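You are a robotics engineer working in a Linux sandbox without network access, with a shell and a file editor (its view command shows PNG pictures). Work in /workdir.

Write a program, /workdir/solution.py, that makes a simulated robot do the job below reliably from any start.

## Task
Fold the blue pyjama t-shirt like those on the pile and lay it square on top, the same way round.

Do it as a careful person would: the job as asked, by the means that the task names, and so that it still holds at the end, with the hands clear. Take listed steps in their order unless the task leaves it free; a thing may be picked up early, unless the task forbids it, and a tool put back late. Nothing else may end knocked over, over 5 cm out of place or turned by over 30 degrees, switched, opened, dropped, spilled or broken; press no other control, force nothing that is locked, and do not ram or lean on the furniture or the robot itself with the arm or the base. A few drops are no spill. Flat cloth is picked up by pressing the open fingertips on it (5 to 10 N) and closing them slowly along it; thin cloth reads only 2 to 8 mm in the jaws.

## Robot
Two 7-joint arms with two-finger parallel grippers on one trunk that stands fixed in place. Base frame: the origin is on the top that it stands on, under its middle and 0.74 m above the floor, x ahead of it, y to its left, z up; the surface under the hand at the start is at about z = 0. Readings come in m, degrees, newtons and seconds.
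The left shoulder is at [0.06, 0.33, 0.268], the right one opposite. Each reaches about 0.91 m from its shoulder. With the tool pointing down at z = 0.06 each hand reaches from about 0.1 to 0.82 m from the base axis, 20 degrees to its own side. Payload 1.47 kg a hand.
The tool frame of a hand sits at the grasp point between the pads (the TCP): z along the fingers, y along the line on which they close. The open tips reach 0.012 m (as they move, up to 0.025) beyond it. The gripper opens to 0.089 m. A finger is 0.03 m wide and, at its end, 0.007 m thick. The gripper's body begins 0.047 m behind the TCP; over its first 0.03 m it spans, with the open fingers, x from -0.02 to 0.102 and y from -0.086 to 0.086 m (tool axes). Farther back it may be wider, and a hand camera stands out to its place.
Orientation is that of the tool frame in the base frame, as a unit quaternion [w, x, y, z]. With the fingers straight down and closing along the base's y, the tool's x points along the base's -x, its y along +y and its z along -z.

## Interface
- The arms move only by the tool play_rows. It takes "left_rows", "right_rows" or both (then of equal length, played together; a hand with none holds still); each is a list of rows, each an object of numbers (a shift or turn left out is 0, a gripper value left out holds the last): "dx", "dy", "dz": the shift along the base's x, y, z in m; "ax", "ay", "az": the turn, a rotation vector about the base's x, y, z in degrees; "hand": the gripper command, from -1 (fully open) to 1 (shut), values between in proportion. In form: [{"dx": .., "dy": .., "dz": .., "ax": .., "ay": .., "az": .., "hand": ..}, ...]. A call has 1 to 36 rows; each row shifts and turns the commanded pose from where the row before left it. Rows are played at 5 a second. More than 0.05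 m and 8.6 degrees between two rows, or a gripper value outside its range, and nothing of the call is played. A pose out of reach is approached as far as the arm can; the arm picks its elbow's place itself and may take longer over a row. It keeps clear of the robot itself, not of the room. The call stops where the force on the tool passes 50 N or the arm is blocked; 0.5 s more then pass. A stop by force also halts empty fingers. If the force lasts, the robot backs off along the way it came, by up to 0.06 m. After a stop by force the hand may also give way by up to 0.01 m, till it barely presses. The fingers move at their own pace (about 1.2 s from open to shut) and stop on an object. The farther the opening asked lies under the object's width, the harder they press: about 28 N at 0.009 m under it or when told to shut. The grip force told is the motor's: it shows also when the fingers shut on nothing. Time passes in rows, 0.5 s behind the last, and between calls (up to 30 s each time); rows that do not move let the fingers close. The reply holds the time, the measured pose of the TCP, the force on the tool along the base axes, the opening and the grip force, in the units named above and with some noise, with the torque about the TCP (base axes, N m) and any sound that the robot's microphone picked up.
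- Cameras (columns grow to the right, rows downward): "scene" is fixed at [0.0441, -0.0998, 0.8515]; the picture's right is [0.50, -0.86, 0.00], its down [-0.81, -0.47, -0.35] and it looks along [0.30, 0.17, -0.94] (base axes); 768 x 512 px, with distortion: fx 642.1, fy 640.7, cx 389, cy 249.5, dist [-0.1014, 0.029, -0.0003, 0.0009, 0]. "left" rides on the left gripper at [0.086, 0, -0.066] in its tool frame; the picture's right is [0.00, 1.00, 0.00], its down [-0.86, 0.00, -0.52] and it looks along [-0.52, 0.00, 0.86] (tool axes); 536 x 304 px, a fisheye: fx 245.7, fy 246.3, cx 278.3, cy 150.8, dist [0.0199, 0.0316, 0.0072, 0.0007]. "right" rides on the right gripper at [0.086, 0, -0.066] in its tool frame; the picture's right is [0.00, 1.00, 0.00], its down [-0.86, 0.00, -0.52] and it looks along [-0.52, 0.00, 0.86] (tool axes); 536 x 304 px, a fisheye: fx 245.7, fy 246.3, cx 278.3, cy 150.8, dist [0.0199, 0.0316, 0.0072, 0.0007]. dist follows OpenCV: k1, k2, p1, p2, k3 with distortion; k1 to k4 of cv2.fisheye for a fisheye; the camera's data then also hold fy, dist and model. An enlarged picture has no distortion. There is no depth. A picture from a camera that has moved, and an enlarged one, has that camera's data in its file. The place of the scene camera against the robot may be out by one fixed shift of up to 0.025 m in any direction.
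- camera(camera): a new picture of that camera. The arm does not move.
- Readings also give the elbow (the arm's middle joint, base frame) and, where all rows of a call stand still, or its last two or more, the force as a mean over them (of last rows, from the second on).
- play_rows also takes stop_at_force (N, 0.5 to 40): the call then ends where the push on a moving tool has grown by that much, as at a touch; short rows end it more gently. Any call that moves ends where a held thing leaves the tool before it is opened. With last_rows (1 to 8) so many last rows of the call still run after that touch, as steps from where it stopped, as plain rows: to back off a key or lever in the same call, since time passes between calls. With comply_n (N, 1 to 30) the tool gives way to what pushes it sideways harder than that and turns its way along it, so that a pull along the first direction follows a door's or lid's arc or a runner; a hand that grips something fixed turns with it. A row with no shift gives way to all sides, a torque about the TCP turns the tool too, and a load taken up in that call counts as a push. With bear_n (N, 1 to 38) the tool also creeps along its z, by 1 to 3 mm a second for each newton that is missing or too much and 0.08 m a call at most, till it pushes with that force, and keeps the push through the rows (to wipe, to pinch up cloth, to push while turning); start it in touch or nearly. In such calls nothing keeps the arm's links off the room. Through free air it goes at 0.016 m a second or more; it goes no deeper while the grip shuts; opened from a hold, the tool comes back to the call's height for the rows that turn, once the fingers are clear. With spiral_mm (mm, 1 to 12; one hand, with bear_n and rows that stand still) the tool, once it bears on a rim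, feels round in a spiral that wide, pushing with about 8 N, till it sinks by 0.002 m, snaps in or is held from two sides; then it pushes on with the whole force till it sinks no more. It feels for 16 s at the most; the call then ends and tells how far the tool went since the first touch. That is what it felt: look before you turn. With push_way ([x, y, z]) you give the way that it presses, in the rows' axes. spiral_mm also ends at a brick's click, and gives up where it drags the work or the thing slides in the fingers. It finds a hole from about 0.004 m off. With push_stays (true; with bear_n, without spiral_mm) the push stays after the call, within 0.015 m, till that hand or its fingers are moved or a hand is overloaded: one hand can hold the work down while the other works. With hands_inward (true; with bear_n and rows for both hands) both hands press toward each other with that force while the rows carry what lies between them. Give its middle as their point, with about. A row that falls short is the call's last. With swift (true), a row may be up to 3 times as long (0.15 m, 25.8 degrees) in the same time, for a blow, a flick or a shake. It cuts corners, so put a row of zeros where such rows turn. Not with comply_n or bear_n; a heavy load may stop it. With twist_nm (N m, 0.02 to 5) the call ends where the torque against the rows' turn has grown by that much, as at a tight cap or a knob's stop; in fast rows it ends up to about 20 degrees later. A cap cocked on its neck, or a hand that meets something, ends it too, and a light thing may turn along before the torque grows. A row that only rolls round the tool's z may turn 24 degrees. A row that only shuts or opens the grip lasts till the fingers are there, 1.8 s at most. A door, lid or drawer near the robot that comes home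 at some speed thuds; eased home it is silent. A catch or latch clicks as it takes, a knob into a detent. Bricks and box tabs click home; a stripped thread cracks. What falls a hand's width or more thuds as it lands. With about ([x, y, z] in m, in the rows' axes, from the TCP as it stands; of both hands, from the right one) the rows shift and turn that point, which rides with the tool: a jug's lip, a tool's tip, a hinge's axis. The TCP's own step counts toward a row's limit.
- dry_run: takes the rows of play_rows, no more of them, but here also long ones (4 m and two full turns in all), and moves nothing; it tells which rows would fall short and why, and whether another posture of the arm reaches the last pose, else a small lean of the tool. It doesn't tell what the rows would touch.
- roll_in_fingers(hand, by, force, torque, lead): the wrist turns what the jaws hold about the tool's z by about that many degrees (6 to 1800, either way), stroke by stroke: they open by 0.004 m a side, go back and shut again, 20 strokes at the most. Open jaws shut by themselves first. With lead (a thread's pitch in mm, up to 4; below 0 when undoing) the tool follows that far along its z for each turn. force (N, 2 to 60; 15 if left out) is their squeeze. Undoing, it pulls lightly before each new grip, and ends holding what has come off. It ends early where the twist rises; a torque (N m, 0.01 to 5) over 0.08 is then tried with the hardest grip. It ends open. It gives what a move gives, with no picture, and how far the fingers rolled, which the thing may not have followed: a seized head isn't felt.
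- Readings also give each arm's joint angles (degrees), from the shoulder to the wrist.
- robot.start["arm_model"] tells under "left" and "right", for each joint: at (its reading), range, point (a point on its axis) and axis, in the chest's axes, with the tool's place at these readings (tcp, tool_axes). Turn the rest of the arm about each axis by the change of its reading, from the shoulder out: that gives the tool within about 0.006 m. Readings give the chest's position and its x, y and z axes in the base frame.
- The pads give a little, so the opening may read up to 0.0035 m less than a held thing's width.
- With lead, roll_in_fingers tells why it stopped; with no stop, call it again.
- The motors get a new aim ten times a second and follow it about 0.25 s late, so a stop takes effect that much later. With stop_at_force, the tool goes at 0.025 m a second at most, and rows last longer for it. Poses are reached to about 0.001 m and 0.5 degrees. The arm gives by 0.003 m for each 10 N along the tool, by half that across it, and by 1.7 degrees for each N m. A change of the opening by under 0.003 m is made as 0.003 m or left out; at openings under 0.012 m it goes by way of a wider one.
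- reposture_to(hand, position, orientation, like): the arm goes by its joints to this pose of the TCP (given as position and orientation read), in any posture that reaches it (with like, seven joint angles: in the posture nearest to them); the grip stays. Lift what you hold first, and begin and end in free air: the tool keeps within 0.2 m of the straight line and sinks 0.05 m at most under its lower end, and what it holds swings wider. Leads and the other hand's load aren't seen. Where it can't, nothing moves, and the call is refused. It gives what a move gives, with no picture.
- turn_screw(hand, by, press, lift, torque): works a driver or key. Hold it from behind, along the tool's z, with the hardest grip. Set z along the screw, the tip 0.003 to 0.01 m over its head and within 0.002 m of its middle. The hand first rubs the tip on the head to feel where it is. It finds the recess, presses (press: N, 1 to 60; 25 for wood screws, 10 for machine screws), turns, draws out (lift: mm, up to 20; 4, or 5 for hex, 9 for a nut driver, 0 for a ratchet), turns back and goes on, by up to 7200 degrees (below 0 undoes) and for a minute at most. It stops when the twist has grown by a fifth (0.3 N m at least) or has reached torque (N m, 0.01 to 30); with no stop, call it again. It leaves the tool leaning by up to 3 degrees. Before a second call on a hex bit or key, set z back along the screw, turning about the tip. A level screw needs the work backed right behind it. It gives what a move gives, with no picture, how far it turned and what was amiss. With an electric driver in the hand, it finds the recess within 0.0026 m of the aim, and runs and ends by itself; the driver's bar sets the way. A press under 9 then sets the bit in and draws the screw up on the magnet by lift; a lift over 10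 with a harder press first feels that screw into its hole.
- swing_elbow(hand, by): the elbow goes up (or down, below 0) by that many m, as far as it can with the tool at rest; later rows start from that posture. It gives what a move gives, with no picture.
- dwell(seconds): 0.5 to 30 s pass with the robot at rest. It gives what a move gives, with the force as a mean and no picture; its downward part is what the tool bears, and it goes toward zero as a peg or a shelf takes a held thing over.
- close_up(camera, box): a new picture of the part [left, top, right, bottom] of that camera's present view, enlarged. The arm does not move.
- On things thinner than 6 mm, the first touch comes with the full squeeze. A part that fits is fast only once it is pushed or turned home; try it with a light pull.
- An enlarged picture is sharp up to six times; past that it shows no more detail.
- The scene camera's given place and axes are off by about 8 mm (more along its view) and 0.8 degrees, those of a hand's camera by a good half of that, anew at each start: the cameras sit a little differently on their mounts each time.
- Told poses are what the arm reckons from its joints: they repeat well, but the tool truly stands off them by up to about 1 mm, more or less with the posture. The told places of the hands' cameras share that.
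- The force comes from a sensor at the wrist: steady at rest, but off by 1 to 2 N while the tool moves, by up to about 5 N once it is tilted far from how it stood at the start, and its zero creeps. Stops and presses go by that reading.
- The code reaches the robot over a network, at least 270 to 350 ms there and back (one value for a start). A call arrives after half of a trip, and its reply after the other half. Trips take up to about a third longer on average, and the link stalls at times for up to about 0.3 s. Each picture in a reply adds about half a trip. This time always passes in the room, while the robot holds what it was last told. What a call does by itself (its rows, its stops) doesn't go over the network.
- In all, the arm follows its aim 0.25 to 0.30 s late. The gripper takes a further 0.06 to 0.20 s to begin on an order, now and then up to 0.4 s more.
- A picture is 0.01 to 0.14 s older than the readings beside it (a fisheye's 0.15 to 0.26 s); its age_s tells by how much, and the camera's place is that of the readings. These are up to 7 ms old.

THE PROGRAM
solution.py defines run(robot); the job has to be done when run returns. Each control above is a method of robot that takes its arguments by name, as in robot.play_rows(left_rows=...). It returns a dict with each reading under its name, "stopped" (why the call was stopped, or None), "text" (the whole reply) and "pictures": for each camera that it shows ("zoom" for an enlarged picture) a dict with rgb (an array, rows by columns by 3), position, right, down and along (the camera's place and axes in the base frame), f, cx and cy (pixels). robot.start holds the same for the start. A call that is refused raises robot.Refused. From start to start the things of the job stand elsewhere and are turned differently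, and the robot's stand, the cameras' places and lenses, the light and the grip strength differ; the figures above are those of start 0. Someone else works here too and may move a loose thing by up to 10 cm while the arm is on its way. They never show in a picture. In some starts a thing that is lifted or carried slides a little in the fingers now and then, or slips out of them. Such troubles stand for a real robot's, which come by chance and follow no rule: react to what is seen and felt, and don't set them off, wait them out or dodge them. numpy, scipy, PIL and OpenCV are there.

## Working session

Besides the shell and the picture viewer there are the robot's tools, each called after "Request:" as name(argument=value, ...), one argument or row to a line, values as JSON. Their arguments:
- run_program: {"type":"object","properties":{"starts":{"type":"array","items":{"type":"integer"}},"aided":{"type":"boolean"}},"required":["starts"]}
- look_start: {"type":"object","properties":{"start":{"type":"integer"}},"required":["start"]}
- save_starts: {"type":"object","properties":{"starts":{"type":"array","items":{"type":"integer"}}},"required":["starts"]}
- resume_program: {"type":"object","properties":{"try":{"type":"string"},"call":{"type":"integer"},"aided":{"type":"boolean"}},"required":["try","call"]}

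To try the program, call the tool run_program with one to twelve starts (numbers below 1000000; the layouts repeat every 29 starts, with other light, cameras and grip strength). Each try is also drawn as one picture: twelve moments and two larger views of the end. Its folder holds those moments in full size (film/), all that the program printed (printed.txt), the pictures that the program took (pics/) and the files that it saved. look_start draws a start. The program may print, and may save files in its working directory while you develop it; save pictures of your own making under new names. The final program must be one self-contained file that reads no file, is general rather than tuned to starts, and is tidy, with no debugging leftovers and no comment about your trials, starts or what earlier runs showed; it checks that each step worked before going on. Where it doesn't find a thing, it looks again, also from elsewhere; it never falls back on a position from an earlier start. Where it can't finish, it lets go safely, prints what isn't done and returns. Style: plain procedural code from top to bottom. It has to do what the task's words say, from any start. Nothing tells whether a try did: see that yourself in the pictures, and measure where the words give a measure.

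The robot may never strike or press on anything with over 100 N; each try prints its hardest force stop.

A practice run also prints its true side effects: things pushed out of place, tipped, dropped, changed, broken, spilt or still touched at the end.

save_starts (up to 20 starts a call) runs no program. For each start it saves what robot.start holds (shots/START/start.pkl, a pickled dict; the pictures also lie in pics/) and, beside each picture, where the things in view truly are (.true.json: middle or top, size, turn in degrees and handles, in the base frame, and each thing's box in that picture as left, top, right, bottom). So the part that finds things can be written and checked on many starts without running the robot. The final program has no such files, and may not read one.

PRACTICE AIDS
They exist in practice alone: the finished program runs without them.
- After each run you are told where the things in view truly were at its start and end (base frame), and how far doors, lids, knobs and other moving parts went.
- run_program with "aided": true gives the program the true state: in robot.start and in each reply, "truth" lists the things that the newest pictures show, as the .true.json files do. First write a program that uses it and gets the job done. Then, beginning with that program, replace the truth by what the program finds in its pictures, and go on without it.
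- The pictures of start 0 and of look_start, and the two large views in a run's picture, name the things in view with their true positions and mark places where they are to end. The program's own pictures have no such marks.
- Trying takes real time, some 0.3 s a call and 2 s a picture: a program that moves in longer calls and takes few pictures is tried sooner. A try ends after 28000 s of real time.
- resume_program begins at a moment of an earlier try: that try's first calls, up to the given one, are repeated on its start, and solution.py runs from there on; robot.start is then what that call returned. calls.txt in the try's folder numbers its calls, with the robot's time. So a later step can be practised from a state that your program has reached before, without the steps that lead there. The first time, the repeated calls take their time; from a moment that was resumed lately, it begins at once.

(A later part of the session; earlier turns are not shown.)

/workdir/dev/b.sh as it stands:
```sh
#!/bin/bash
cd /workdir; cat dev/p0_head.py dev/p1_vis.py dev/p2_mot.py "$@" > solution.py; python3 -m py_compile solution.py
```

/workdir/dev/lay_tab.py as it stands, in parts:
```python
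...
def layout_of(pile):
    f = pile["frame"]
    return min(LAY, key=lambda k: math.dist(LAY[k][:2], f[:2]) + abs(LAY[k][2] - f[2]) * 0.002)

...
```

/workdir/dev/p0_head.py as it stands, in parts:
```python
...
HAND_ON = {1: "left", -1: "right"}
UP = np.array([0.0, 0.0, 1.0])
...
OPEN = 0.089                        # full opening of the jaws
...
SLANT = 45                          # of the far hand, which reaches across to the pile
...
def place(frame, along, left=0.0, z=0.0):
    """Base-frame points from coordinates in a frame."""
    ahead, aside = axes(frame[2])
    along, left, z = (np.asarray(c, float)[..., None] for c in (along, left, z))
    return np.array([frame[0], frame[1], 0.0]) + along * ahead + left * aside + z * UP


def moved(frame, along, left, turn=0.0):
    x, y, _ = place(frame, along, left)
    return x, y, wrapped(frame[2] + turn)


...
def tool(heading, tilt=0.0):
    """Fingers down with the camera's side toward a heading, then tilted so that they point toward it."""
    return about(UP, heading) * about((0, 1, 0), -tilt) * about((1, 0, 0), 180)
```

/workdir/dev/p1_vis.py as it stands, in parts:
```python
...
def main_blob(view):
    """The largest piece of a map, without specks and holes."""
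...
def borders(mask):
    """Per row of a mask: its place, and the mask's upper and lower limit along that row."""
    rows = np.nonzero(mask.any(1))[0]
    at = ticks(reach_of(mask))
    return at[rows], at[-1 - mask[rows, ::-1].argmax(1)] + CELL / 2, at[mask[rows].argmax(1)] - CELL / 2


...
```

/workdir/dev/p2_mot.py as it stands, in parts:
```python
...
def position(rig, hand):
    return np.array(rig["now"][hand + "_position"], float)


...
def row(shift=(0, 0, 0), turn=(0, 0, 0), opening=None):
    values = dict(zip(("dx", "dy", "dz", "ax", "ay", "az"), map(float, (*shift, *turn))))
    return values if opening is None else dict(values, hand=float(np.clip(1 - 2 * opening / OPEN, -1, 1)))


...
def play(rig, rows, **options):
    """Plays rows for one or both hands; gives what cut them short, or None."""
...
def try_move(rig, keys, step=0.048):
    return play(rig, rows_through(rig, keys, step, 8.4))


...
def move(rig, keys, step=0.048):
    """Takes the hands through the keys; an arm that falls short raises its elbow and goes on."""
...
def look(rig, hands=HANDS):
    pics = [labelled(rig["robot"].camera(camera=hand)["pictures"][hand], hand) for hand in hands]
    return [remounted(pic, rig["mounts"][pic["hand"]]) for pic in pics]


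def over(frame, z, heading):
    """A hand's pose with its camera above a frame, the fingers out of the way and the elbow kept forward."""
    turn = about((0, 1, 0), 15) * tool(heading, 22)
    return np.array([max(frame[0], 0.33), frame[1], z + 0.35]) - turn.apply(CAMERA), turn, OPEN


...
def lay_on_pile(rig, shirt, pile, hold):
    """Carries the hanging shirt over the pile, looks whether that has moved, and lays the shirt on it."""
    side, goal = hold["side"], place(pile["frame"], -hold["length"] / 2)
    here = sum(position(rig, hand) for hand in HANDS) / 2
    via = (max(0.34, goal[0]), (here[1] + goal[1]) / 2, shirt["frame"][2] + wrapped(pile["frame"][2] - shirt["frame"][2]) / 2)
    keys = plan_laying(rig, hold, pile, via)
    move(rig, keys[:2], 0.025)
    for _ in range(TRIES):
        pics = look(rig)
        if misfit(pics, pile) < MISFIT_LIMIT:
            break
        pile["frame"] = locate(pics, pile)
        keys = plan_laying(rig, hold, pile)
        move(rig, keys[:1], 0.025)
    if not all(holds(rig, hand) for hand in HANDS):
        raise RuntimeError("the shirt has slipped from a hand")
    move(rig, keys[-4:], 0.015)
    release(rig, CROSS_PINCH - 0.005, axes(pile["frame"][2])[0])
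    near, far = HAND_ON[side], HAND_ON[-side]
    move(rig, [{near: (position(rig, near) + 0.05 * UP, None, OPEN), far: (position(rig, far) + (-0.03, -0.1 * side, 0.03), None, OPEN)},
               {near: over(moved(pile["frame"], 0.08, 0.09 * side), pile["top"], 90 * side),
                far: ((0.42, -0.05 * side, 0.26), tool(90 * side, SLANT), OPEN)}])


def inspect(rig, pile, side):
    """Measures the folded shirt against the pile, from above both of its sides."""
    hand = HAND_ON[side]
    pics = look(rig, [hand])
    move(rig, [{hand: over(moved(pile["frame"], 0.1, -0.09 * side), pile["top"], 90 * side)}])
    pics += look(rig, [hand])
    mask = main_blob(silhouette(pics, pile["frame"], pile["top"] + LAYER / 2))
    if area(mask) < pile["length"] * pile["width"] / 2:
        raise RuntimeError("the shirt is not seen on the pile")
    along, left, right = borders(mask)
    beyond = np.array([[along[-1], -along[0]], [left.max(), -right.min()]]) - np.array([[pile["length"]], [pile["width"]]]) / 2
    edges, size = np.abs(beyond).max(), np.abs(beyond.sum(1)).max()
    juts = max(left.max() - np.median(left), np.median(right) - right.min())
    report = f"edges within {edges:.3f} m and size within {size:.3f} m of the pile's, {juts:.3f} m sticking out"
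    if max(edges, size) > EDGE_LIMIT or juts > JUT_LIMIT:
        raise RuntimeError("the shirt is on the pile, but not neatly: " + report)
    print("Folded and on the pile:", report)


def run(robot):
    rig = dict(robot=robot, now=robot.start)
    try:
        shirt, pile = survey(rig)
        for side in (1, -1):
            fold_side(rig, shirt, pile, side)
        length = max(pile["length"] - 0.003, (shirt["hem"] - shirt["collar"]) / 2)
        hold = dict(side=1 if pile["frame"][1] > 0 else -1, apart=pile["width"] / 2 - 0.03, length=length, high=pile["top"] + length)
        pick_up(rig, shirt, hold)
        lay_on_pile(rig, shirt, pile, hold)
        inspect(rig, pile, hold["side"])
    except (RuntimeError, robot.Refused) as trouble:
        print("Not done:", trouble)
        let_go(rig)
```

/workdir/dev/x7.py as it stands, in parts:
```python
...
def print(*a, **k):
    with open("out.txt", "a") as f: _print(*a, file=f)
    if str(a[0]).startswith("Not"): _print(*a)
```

View /workdir/dev/o.png

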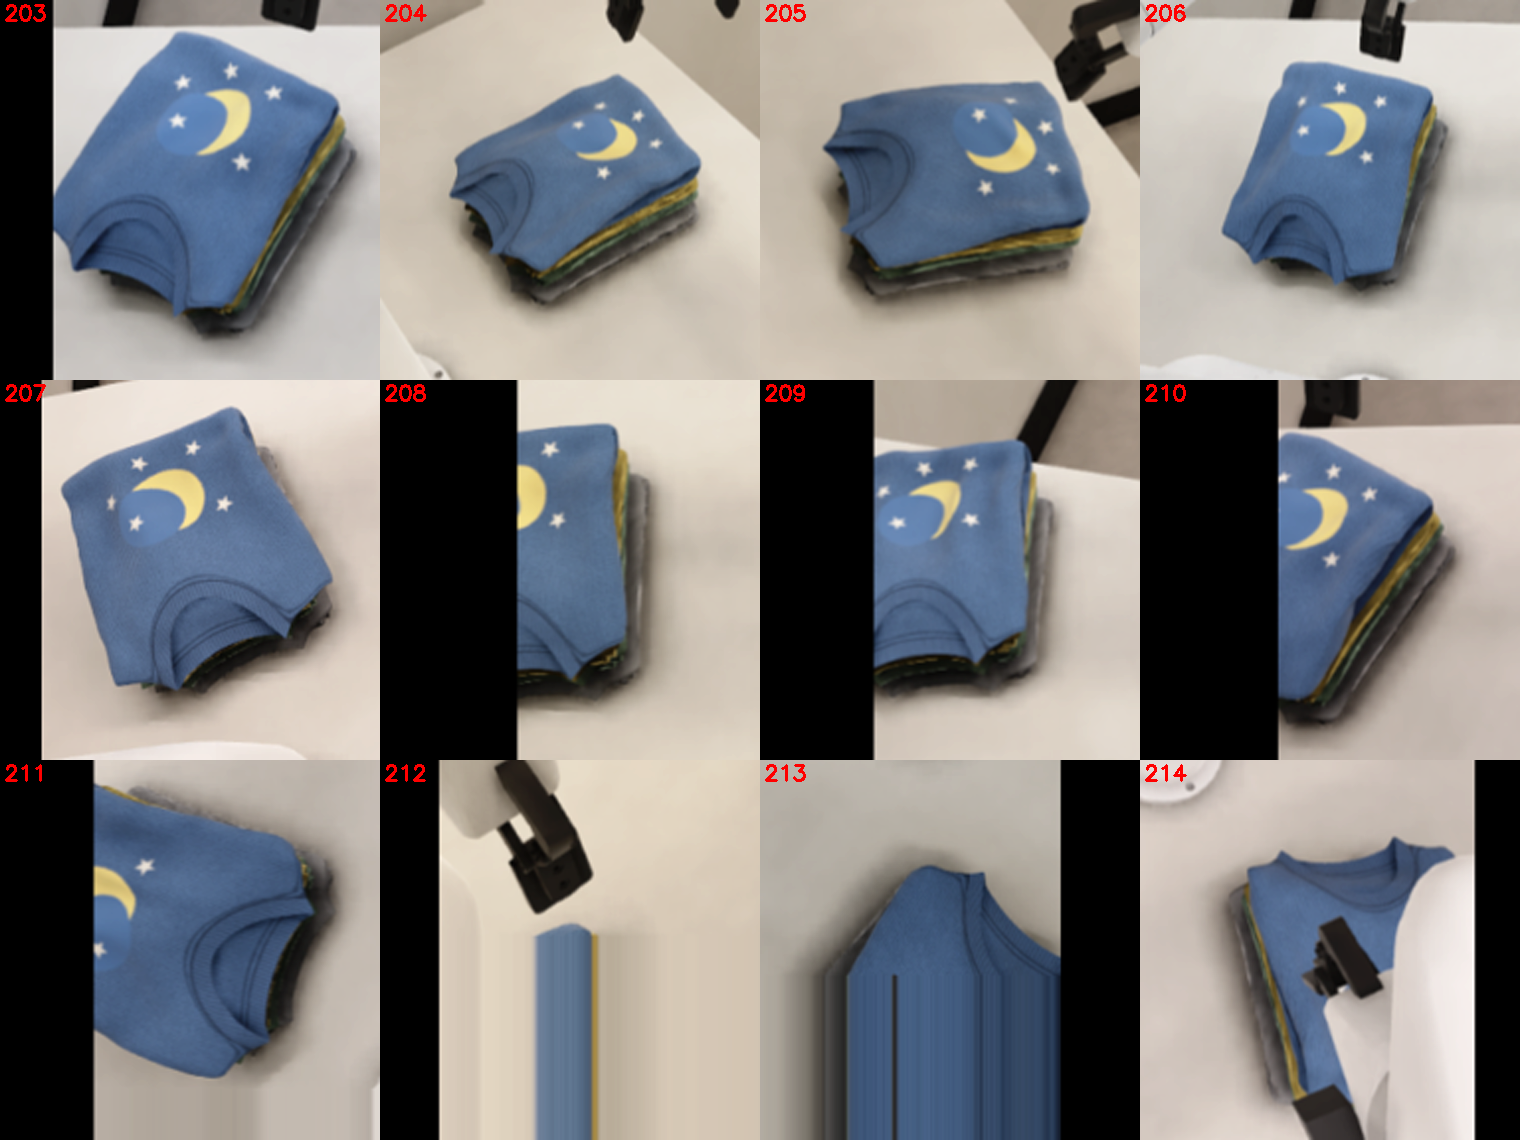

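```bash
cd /workdir && cat dev/dbg.py; cat dev/sum.sh; tail -12 runs/018_start205/calls.txt | cut -c1-200; python3 - <<'E'
import json,glob
f=sorted(glob.glob('shots/0/pics/*scene.true.json'))[0]
print(open(f).read()[:1500])
E
```

```text
_play = play
def play(rig, rows, **options):
    t = _play(rig, rows, **options)
    r = rig["now"]
    with open("log.txt", "a") as f:
        f.write("%.1f %s " % (r["clock"], t) + " | ".join("%s p%s w%.4f F%s q%s e%s" % (h[0], np.round(r[h + "_position"], 3), r[h + "_gripper_width"], r[h + "_force"], np.round(r[h + "_joint angles"]).astype(int), np.round(r[h + "_elbow"], 2)) for h in HANDS) + "\n")
    return t
#!/bin/bash
r=$1; shift
for s in "$@"; do d=runs/$(printf %03d $r)_start$s; echo "== $s $(grep '^V' $d/out.txt | cut -c1-3) $(grep 'leans\|^strip top\|^over\|^end' $d/out.txt | tr '\n' ' ' | tr -s ' ')"; grep "^before\|^after\|^Not" $d/out.txt | tr -s ' '| cut -c1-200; python3 - <<P
import re
e=[float(x) for x in re.findall(r' e\[ ?(-?[\d.]+)',open('$d/log.txt').read())]
if min(e)<-0.06: print('   min elbow',min(e))
P
done
50 96.8 s play_rows
51 97.1 s dry_run
52 97.4 s dry_run
53 102.4 s play_rows
54 102.7 s camera
55 103.2 s camera
56 108.4 s play_rows
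57 111.0 s play_rows
58 113.6 s play_rows
59 113.9 s camera
60 116.5 s play_rows
61 116.8 s camera
{"time_s": 0.0, "things": [{"name": "blue pyjama t-shirt", "centre": [0.284, -0.05, 0.002], "corners": [[0.526, -0.2, 0.002], [0.503, 0.132, 0.002], [0.152, 0.193, 0.003], [0.187, -0.31, 0.003]], "top_z": 0.008, "own_corners": [[0.526, -0.2, 0.002], [0.503, 0.132, 0.002], [0.152, 0.193, 0.003], [0.187, -0.31, 0.003]], "lies_open": 1.0, "neck": [0.081, -0.065, 0.002], "box": [247, 103, 628, 457]}, {"name": "folded yellow t-shirt", "centre": [0.368, 0.332, 0.052], "size": [0.189, 0.229, 0.021], "yaw": 65.0, "tilt": 0, "foot_top_z": [0.042, 0.062], "box": [163, 20, 341, 171]}, {"name": "folded green t-shirt", "centre": [0.369, 0.337, 0.031], "size": [0.189, 0.229, 0.021], "yaw": 66.0, "tilt": 0, "foot_top_z": [0.018, 0.043], "box": [167, 100, 339, 174]}, {"name": "folded grey t-shirt", "centre": [0.362, 0.332, 0.01], "size": [0.189, 0.229, 0.021], "yaw": 64.0, "tilt": 0, "foot_top_z": [-0.002, 0.022], "box": [170, 106, 339, 186]}]}
```

```bash
cd /workdir && cat dev/x7.py; head -c 600 dev/lay_tab.py; dev/sum.sh 14 0 1 2 3 4 5 2>&1 | cut -c1-260 | head -30; ls -d runs/014*
```

```text
def truth(rig, tag, f):
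    for c in ("left", "right", "scene"):
        for t in rig["robot"].camera(camera=c).get("truth", []):
            if "blue" in t["name"]:
                q = np.array(t["own_corners"])
                print(tag, "top", t["top_z"], "lat", np.round(1e3 * (q - place(f, 0)) @ axes(f[2])[1]).astype(int)); return

FAULT = {0: "slip1sh", 2: "slip2hem", 3: "slip2sh", 4: "shirt0", 5: "shirt2", 7: "pile", 20: "pile2", 19: "nopinch", 26: "carry"}
F = {}
_survey = survey
def survey(rig):
    shirt, pile = _survey(rig)
    F["f"] = FAULT.get(layout_of(pile)); print("V", F["f"])
    if F["f"] == "shirt0": shirt["frame"] = moved(shirt["frame"], 0.05, -0.07, 12)
    if F["f"] == "pile": pile["frame"] = moved(pile["frame"], 0.06, -0.07, 12)
    if F["f"] == "pile2": pile["frame"] = moved(pile["frame"], -0.08, 0.05, -10)
    return shirt, pile

def lose(rig, hand):
    play(rig, {hand: [row(opening=0.02)] + [row()] * 2 + [row(opening=0)]}); F["f"] = None; print("lost", hand)

_drape, _try_move, _pinch = drape, try_move, pinch
def drape(rig, heading, side, lift):
    F["hand"] = {("slip1sh", 1): "right", ("slip2hem", -1): "right", ("slip2sh", -1): "left"}.get((F["f"], side))
    _drape(rig, heading, side, lift)

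def try_move(rig, keys, step=0.048):
    hand = F.pop("hand", None)
    if hand:
        _try_move(rig, keys[:1], step); lose(rig, hand); return "slip"
    return _try_move(rig, keys, step)

def pinch(rig, opening, way):
    ok = _pinch(rig, opening, way)
    if F["f"] == "nopinch" and opening == CROSS_PINCH: F["f"] = None; return False
    if not ok: print("pinch failed", [rig["now"][h + "_gripper_width"] for h in HANDS])
    return ok

_misfit = misfit
def misfit(pics, thing):
    m = _misfit(pics, thing); print("misfit %.3f" % m, np.round(thing["frame"], 3)); return m

_pick_up = pick_up
def pick_up(rig, shirt, hold):
    truth(rig, "strip", shirt["frame"])
    if F["f"] == "shirt2": shirt["frame"] = moved(shirt["frame"], 0.04, 0.06, -8)
    _pick_up(rig, shirt, hold)
    if F["f"] == "carry": lose(rig, "right")

_in_reach = in_reach
def in_reach(rig, keys):
    ok = _in_reach(rig, keys); print("leans", "ok" if ok else "no"); return ok

_silhouette = silhouette
def silhouette(pics, frame, z):
    v = _silhouette(pics, frame, z); a, l, r = borders(main_blob(v)); at = np.array([-.09, -.06, -.03, .01, .05, .09])
    print("before L", np.round(1e3 * np.interp(at, a, l)).astype(int), "R", np.round(-1e3 * np.interp(at, a, r)).astype(int), "max %.0f %.0f" % (1e3 * l.max(), -1e3 * r.min()), "ends %.0f %.0f" % (1e3 * a[0], 1e3 * a[-1]))
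    return v

_inspect = inspect
def inspect(rig, pile, side):
    f = pile["frame"]
    try: _inspect(rig, pile, side)
    except RuntimeError as e: print("Not done", e)
    move(rig, [{"left": (position(rig, "left") + (0.03, 0.2, 0), None, None)}])
    try_move(rig, [{"right": (place(f, 0.03, -0.22, 0.12), tool(f[2] + 100, 70), None)}])
    truth(rig, "end", f); look(rig, ["right"])

_print = print
def print(*a, **k):
    with open("out.txt", "a") as f: _print(*a, file=f)
    if str(a[0]).startswith("Not"): _print(*a)

LAY = {0: (0.368, 0.332, -25.0), 1: (0.34, 0.421, -2.0), 2: (0.366, 0.33, -16.0), 3: (0.335, 0.382, -10.0), 4: (0.329, 0.38, 15.0), 5: (0.304, 0.38, 10.0), 7: (0.363, 0.379, -26.0), 8: (0.324, 0.404, 30.0), 9: (0.289, 0.38, -24.0), 10: (0.342, 0.418, -24.0), 11: (0.342, 0.347, -22.0), 12: (0.302, 0.351, 30.0), 13: (0.304, 0.353, -4.0), 14: (0.286, 0.419, -29.0), 15: (0.275, 0.375, 17.0), 16: (0.358, 0.4, 23.0), 17: (0.277, 0.426, -8.0), 18: (0.331, 0.43, 16.0), 19: (0.33, 0.331, -7.0), 20: (0.383, 0.34, 12.0), 21: (0.333, 0.383, -12.0), 23: (0.391, 0.348, 17.0), 24: (0.322, 0.43, -20.0), 25: grep: runs/014_start0/out.txt: No such file or directory
grep: runs/014_start0/out.txt: No such file or directory
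== 0  
grep: runs/014_start0/out.txt: No such file or directory
Traceback (most recent call last):
  File "<stdin>", line 2, in <module>
FileNotFoundError: [Errno 2] No such file or directory: 'runs/014_start0/log.txt'
grep: runs/014_start1/out.txt: No such file or directory
grep: runs/014_start1/out.txt: No such file or directory
== 1  
grep: runs/014_start1/out.txt: No such file or directory
Traceback (most recent call last):
  File "<stdin>", line 2, in <module>
FileNotFoundError: [Errno 2] No such file or directory: 'runs/014_start1/log.txt'
grep: runs/014_start2/out.txt: No such file or directory
grep: runs/014_start2/out.txt: No such file or directory
== 2  
grep: runs/014_start2/out.txt: No such file or directory
Traceback (most recent call last):
  File "<stdin>", line 2, in <module>
FileNotFoundError: [Errno 2] No such file or directory: 'runs/014_start2/log.txt'
grep: runs/014_start3/out.txt: No such file or directory
grep: runs/014_start3/out.txt: No such file or directory
== 3  
grep: runs/014_start3/out.txt: No such file or directory
Traceback (most recent call last):
  File "<stdin>", line 2, in <module>
FileNotFoundError: [Errno 2] No such file or directory: 'runs/014_start3/log.txt'
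grep: runs/014_start4/out.txt: No such file or directory
grep: runs/014_start4/out.txt: No such file or directory
runs/014_start14
runs/014_start16
runs/014_start17
runs/014_start18
runs/014_start22
runs/014_start23
runs/014_start24
runs/014_start25
runs/014_start27
runs/014_start6
runs/014_start8
runs/014_start9
```

```bash
cd /workdir && cat > dev/x8.py <<'E'


def truth(rig, tag, f):
    for c in ("right", "left", "scene"):
        r = rig["robot"].camera(camera=c)
        T = r.get("truth", [])
        for t in T:
            if "blue" in t["name"]:
                print(tag, "top", t["top_z"], "centre", t["centre"], [u["centre"] for u in T if "yellow" in u["name"]]); return

def run(robot):
    rig = dict(robot=robot, now=robot.start)
    rig["now"] = robot.dwell(seconds=0.5)
    f = (0.366, 0.33, -16.0)
    away = {"left": (place(f, 0.05, 0.2, 0.3), tool(f[2] + 90), None)}
    move(rig, [away])
    try_move(rig, [{"right": (place(f, 0.03, -0.22, 0.11), tool(f[2] + 90, 70), None)}])
    truth(rig, "before", f)
    for along, left in ((0.09, 0.0), (0.045, 0.0)):
        move(rig, [{"left": (place(f, along, left, 0.16), tool(f[2]), OPEN)}, {"left": (place(f, along, left, 0.115), None, OPEN)}])
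        play(rig, {"left": [row((0, 0, -0.005))] * 10}, stop_at_force=5)
        print("press", position(rig, "left"), rig["now"]["left_force"])
        robot.camera(camera="right")
        move(rig, [{"left": (place(f, along, left, 0.17), None, OPEN)}], 0.02)
        truth(rig, "after", f)
E
dev/b.sh dev/x8.py
```

```text
(no output)
```

Request:
resume_program(
  try="018_start205",
  call=60,
  aided=true,
)

```text
start 205: the program ran to its end; ended at 141 s after 14 calls; force stops 0; side effects: none; picture: runs/019_start205/film.png
truly, at the start (base frame, m): blue pyjama t-shirt middle [0.284, -0.05, 0.002], its own corners (two of the hem, then the upper outer ends) [[0.526, -0.2, 0.002], [0.503, 0.132, 0.002], [0.152, 0.193, 0.003], [0.187, -0.31, 0.003]], the middle of its top edge [0.081, -0.065, 0.002], 100% lying open; folded yellow t-shirt middle [0.366, 0.33, 0.052], turned 74.0 degrees; folded green t-shirt middle [0.365, 0.342, 0.031], turned 75.0 degrees; folded grey t-shirt middle [0.358, 0.336, 0.01], turned 73.0 degrees
truly, at the end (base frame, m): blue pyjama t-shirt middle [0.377, 0.332, 0.077], its own corners (two of the hem, then the upper outer ends) [[0.264, 0.31, 0.065], [0.326, 0.382, 0.076], [0.328, 0.316, 0.077], [0.337, 0.372, 0.09]], the middle of its top edge [0.27, 0.362, 0.064], 29% lying open; folded yellow t-shirt middle [0.366, 0.33, 0.052], turned 74.0 degrees; folded green t-shirt middle [0.365, 0.342, 0.031], turned 75.0 degrees; folded grey t-shirt middle [0.358, 0.336, 0.01], turned 73.0 degrees
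before top 0.105 centre [0.375, 0.331, 0.079] [[0.366, 0.33, 0.052]]
press [0.4531 0.3064 0.0846] [-0.1, 0.4, 3.7]
after top 0.102 centre [0.376, 0.331, 0.078] [[0.366, 0.33, 0.052]]
press [0.4119 0.3173 0.0857] [-0.5, 0.3, 3.6]
after top 0.1 centre [0.377, 0.332, 0.077] [[0.366, 0.33, 0.052]]
```

```bash
cd /workdir; ls runs/019_start205/pics; python3 - <<'E'
import glob,cv2,numpy as np
fs=sorted(glob.glob('runs/019_start205/pics/*_right.png'))
ims=[cv2.resize(cv2.imread(f)[0:200,100:440],None,fx=2,fy=2,interpolation=cv2.INTER_CUBIC) for f in fs][-5:]
ims.append(np.zeros_like(ims[0]))
cv2.imwrite('dev/o.png',np.vstack([np.hstack(ims[i:i+2]) for i in range(0,6,2)]))
E
```

```text
084_right.json
084_right.png
088_right.json
088_right.png
090_right.json
090_right.png
094_right.json
094_right.png
096_right.json
096_right.png
```

View /workdir/dev/o.png

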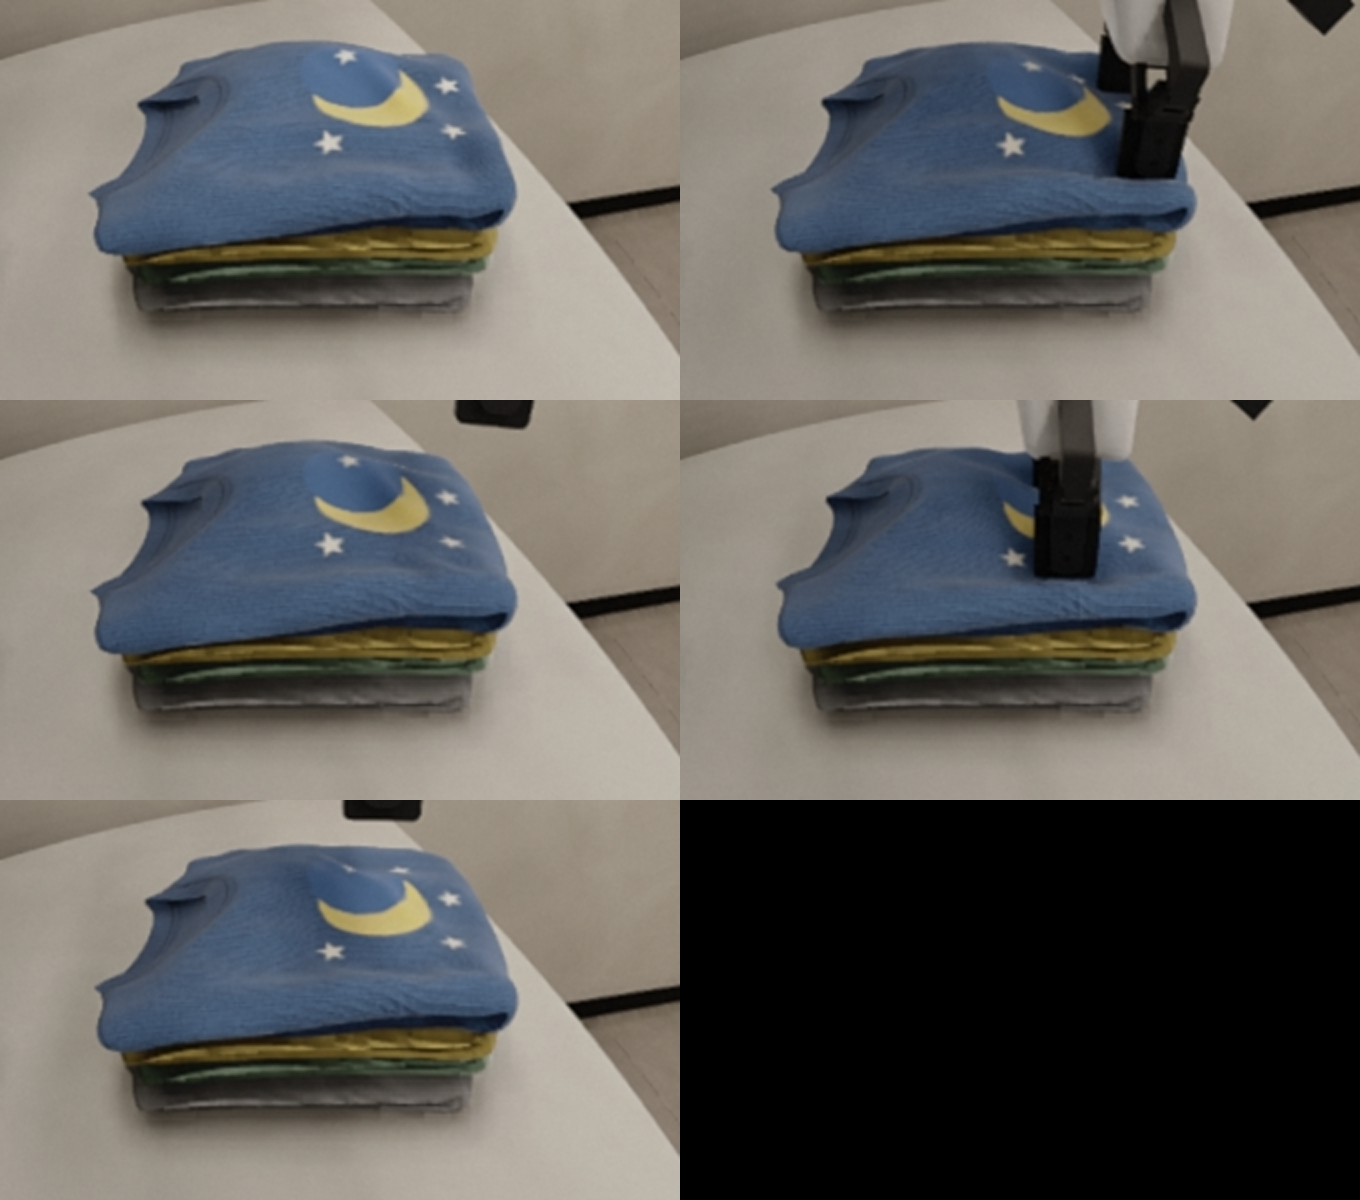

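```bash
cd /workdir && cat > dev/x8.py <<'E'


def truth(rig, tag, f):
    for c in ("right", "left", "scene"):
        r = rig["robot"].camera(camera=c)
        T = r.get("truth", [])
        for t in T:
            if "blue" in t["name"]:
                print(tag, "top", t["top_z"], "centre", t["centre"], [u["centre"] for u in T if "yellow" in u["name"]]); return

def run(robot):
    rig = dict(robot=robot, now=robot.start)
    rig["now"] = robot.dwell(seconds=0.5)
    f = (0.366, 0.33, -16.0)
    away = {"left": (place(f, 0.05, 0.2, 0.3), tool(f[2] + 90), None)}
    move(rig, [away])
    try_move(rig, [{"right": (place(f, 0.03, -0.22, 0.11), tool(f[2] + 90, 70), None)}])
    truth(rig, "before", f)
    for along, left in ((0.02, 0.0), (0.02, 0.03), (0.06, 0.03), (0.06, -0.03), (0.02, -0.03), (-0.03, 0), (0.09, 0.03), (0.09, -0.03), (0.04, 0)):
        move(rig, [{"left": (place(f, along, left, 0.14), tool(f[2]), OPEN)}])
        play(rig, {"left": [row((0, 0, -0.018))] * 3 + [row()] * 2})
        z, F = position(rig, "left")[2], rig["now"]["left_force"][2]
        move(rig, [{"left": (place(f, along, left, 0.15), None, OPEN)}], 0.02)
        truth(rig, f"{along} {left} z {z:.3f} F {F}", f)
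E
dev/b.sh dev/x8.py
```

```text
(no output)
```

Request:
resume_program(
  try="018_start205",
  call=60,
  aided=true,
)

```text
start 205: the program ran to its end; ended at 175 s after 40 calls; force stops 0; side effects: none; picture: runs/020_start205/film.png
truly, at the start (base frame, m): blue pyjama t-shirt middle [0.284, -0.05, 0.002], its own corners (two of the hem, then the upper outer ends) [[0.526, -0.2, 0.002], [0.503, 0.132, 0.002], [0.152, 0.193, 0.003], [0.187, -0.31, 0.003]], the middle of its top edge [0.081, -0.065, 0.002], 100% lying open; folded yellow t-shirt middle [0.366, 0.33, 0.052], turned 74.0 degrees; folded green t-shirt middle [0.365, 0.342, 0.031], turned 75.0 degrees; folded grey t-shirt middle [0.358, 0.336, 0.01], turned 73.0 degrees
truly, at the end (base frame, m): blue pyjama t-shirt middle [0.377, 0.332, 0.075], its own corners (two of the hem, then the upper outer ends) [[0.264, 0.309, 0.066], [0.321, 0.385, 0.069], [0.327, 0.317, 0.071], [0.337, 0.372, 0.084]], the middle of its top edge [0.266, 0.361, 0.064], 30% lying open; folded yellow t-shirt middle [0.366, 0.33, 0.052], turned 74.0 degrees; folded green t-shirt middle [0.365, 0.342, 0.031], turned 75.0 degrees; folded grey t-shirt middle [0.358, 0.336, 0.01], turned 73.0 degrees
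before top 0.105 centre [0.375, 0.331, 0.079] [[0.366, 0.33, 0.052]]
0.02 0.0 z 0.087 F 3.3 top 0.098 centre [0.376, 0.331, 0.077] [[0.366, 0.33, 0.052]]
0.02 0.03 z 0.086 F 1.8 top 0.097 centre [0.376, 0.332, 0.077] [[0.366, 0.33, 0.052]]
0.06 0.03 z 0.086 F 1.8 top 0.097 centre [0.376, 0.332, 0.076] [[0.366, 0.33, 0.052]]
0.06 -0.03 z 0.086 F 1.3 top 0.098 centre [0.376, 0.332, 0.076] [[0.366, 0.33, 0.052]]
0.02 -0.03 z 0.087 F 2.3 top 0.097 centre [0.376, 0.331, 0.076] [[0.366, 0.33, 0.052]]
-0.03 0 z 0.087 F 2.6 top 0.094 centre [0.376, 0.332, 0.075] [[0.366, 0.33, 0.052]]
0.09 0.03 z 0.087 F 1.5 top 0.094 centre [0.376, 0.332, 0.075] [[0.366, 0.33, 0.052]]
0.09 -0.03 z 0.087 F 1.2 top 0.094 centre [0.376, 0.332, 0.075] [[0.366, 0.33, 0.052]]
0.04 0 z 0.086 F 3.2 top 0.094 centre [0.377, 0.332, 0.075] [[0.366, 0.33, 0.052]]
```

```bash
cd /workdir; python3 - <<'E'
import glob,cv2,numpy as np
fs=sorted(glob.glob('runs/020_start205/pics/*_right.png')); print(len(fs))
ims=[cv2.resize(cv2.imread(f)[0:180,120:400],None,fx=2,fy=2,interpolation=cv2.INTER_CUBIC) for f in fs]
ims=[ims[i] for i in (0,1,6,-1)]
cv2.imwrite('dev/o.png',np.vstack([np.hstack(ims[i:i+2]) for i in range(0,4,2)]))
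E
```

```text
10
```

View /workdir/dev/o.png

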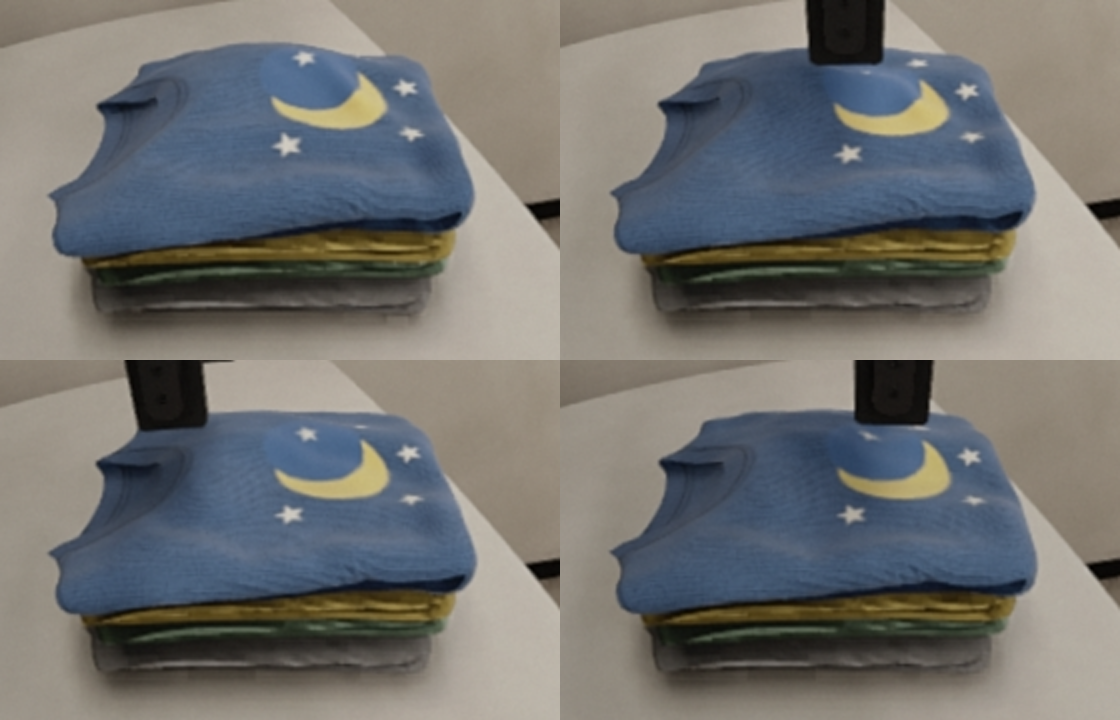

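```bash
cd /workdir && cp dev/p2_mot.py dev/p2_018.py && python3 - <<'E'
s=open('dev/p2_mot.py').read()
old=s[s.index('    move(rig, [{near: (position(rig, near) + 0.05 * UP'):s.index('    mask = main_blob(silhouette(')]
new='''    above = (position(rig, near) + 0.03 * UP, None, OPEN)
    move(rig, [{near: above, far: (position(rig, far) + (-0.03, -0.1 * side, 0.03), None, OPEN)},
               {near: above, far: ((0.42, -0.05 * side, 0.26), tool(90 * side, SLANT), OPEN)}])


def pat_flat(rig, pile, side):
    """Presses the folded shirt lightly with the open fingertips where it puffs up."""
    hand, frame = HAND_ON[side], pile["frame"]
    for along, left in PATS:
        move(rig, [{hand: (place(frame, along, left, pile["top"] + rise), tool(frame[2] + PAT_TURN * side), OPEN)} for rise in (0.08, 0.05)])
        play(rig, {hand: [row(-0.005 * UP)] * 7}, stop_at_force=3)
        move(rig, [{hand: (place(frame, along, left, pile["top"] + 0.08), None, OPEN)}])


def inspect(rig, pile, side):
    """Measures the folded shirt against the pile, from above both of its sides."""
    hand, pics = HAND_ON[side], []
    for along, left in ((0.08, 0.09 * side), (0.1, -0.09 * side)):
        move(rig, [{hand: over(moved(pile["frame"], along, left), pile["top"], 90 * side)}])
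        pics += look(rig, [hand])
'''
s=s.replace(old,new).replace('''        inspect(rig, pile, hold["side"])''','''        pat_flat(rig, pile, hold["side"])
        inspect(rig, pile, hold["side"])''')
open('dev/p2_mot.py','w').write(s)
E
tail -c 500 dev/lay_tab.py
cat > dev/x9.py <<'E'


def truth(rig, tag, f):
    for c in ("left", "scene"):
        T = rig["robot"].camera(camera=c).get("truth", [])
        for t in T:
            if "blue" in t["name"]:
                print(tag, "top", t["top_z"], "z", t["centre"][2]); return

_silhouette = silhouette
def silhouette(pics, frame, z):
    v = _silhouette(pics, frame, z); a, l, r = borders(main_blob(v)); at = np.array([-.09, -.06, -.03, .01, .05, .09])
    print("  L", np.round(1e3 * np.interp(at, a, l)).astype(int), "R", np.round(-1e3 * np.interp(at, a, r)).astype(int), "max %.0f %.0f" % (1e3 * l.max(), -1e3 * r.min()), "ends %.0f %.0f" % (1e3 * a[0], 1e3 * a[-1]))
    return v

_pat_flat, _inspect = pat_flat, inspect
def pat_flat(rig, pile, side):
    global PATS, PAT_TURN
    v = layout_of(pile) % 3; print("V", v, "piletop %.3f" % pile["top"])
    PATS, PAT_TURN = [([(0.045, 0.055), (0.045, -0.055), (0.045, 0.02), (0.045, -0.02)], 90),
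                      ([(0.09, 0), (0.055, 0), (0.02, 0), (-0.02, 0)], 0),
                      ([(0.085, 0.02), (0.085, -0.02), (0.035, -0.02), (0.035, 0.02)], 0)][v]
    inspect(rig, pile, side)
    _pat_flat(rig, pile, side)

def inspect(rig, pile, side):
    try: _inspect(rig, pile, side)
    except RuntimeError as e: print("Bad", e)
    truth(rig, "  true", pile["frame"])

_print = print
def print(*a, **k):
    with open("out.txt", "a") as f: _print(*a, file=f)
    if str(a[0]).startswith("Not"): _print(*a)
E
dev/b.sh dev/dbg.py dev/lay_tab.py dev/x9.py
```

```text
_of(pile):
    f = pile["frame"]
    return min(LAY, key=lambda k: math.dist(LAY[k][:2], f[:2]) + abs(LAY[k][2] - f[2]) * 0.002)

def truth(rig, tag):
    for c in ("left", "right", "scene"):
        for t in rig["robot"].camera(camera=c).get("truth", []):
            if "blue" in t["name"]:
                q = np.array(t["own_corners"])
                print(tag, "top_z", t["top_z"], "hem gap %.3f sleeves %.3f" % (np.linalg.norm(q[0] - q[1]), np.linalg.norm(q[2] - q[3])), "z", q[:, 2]); return
```

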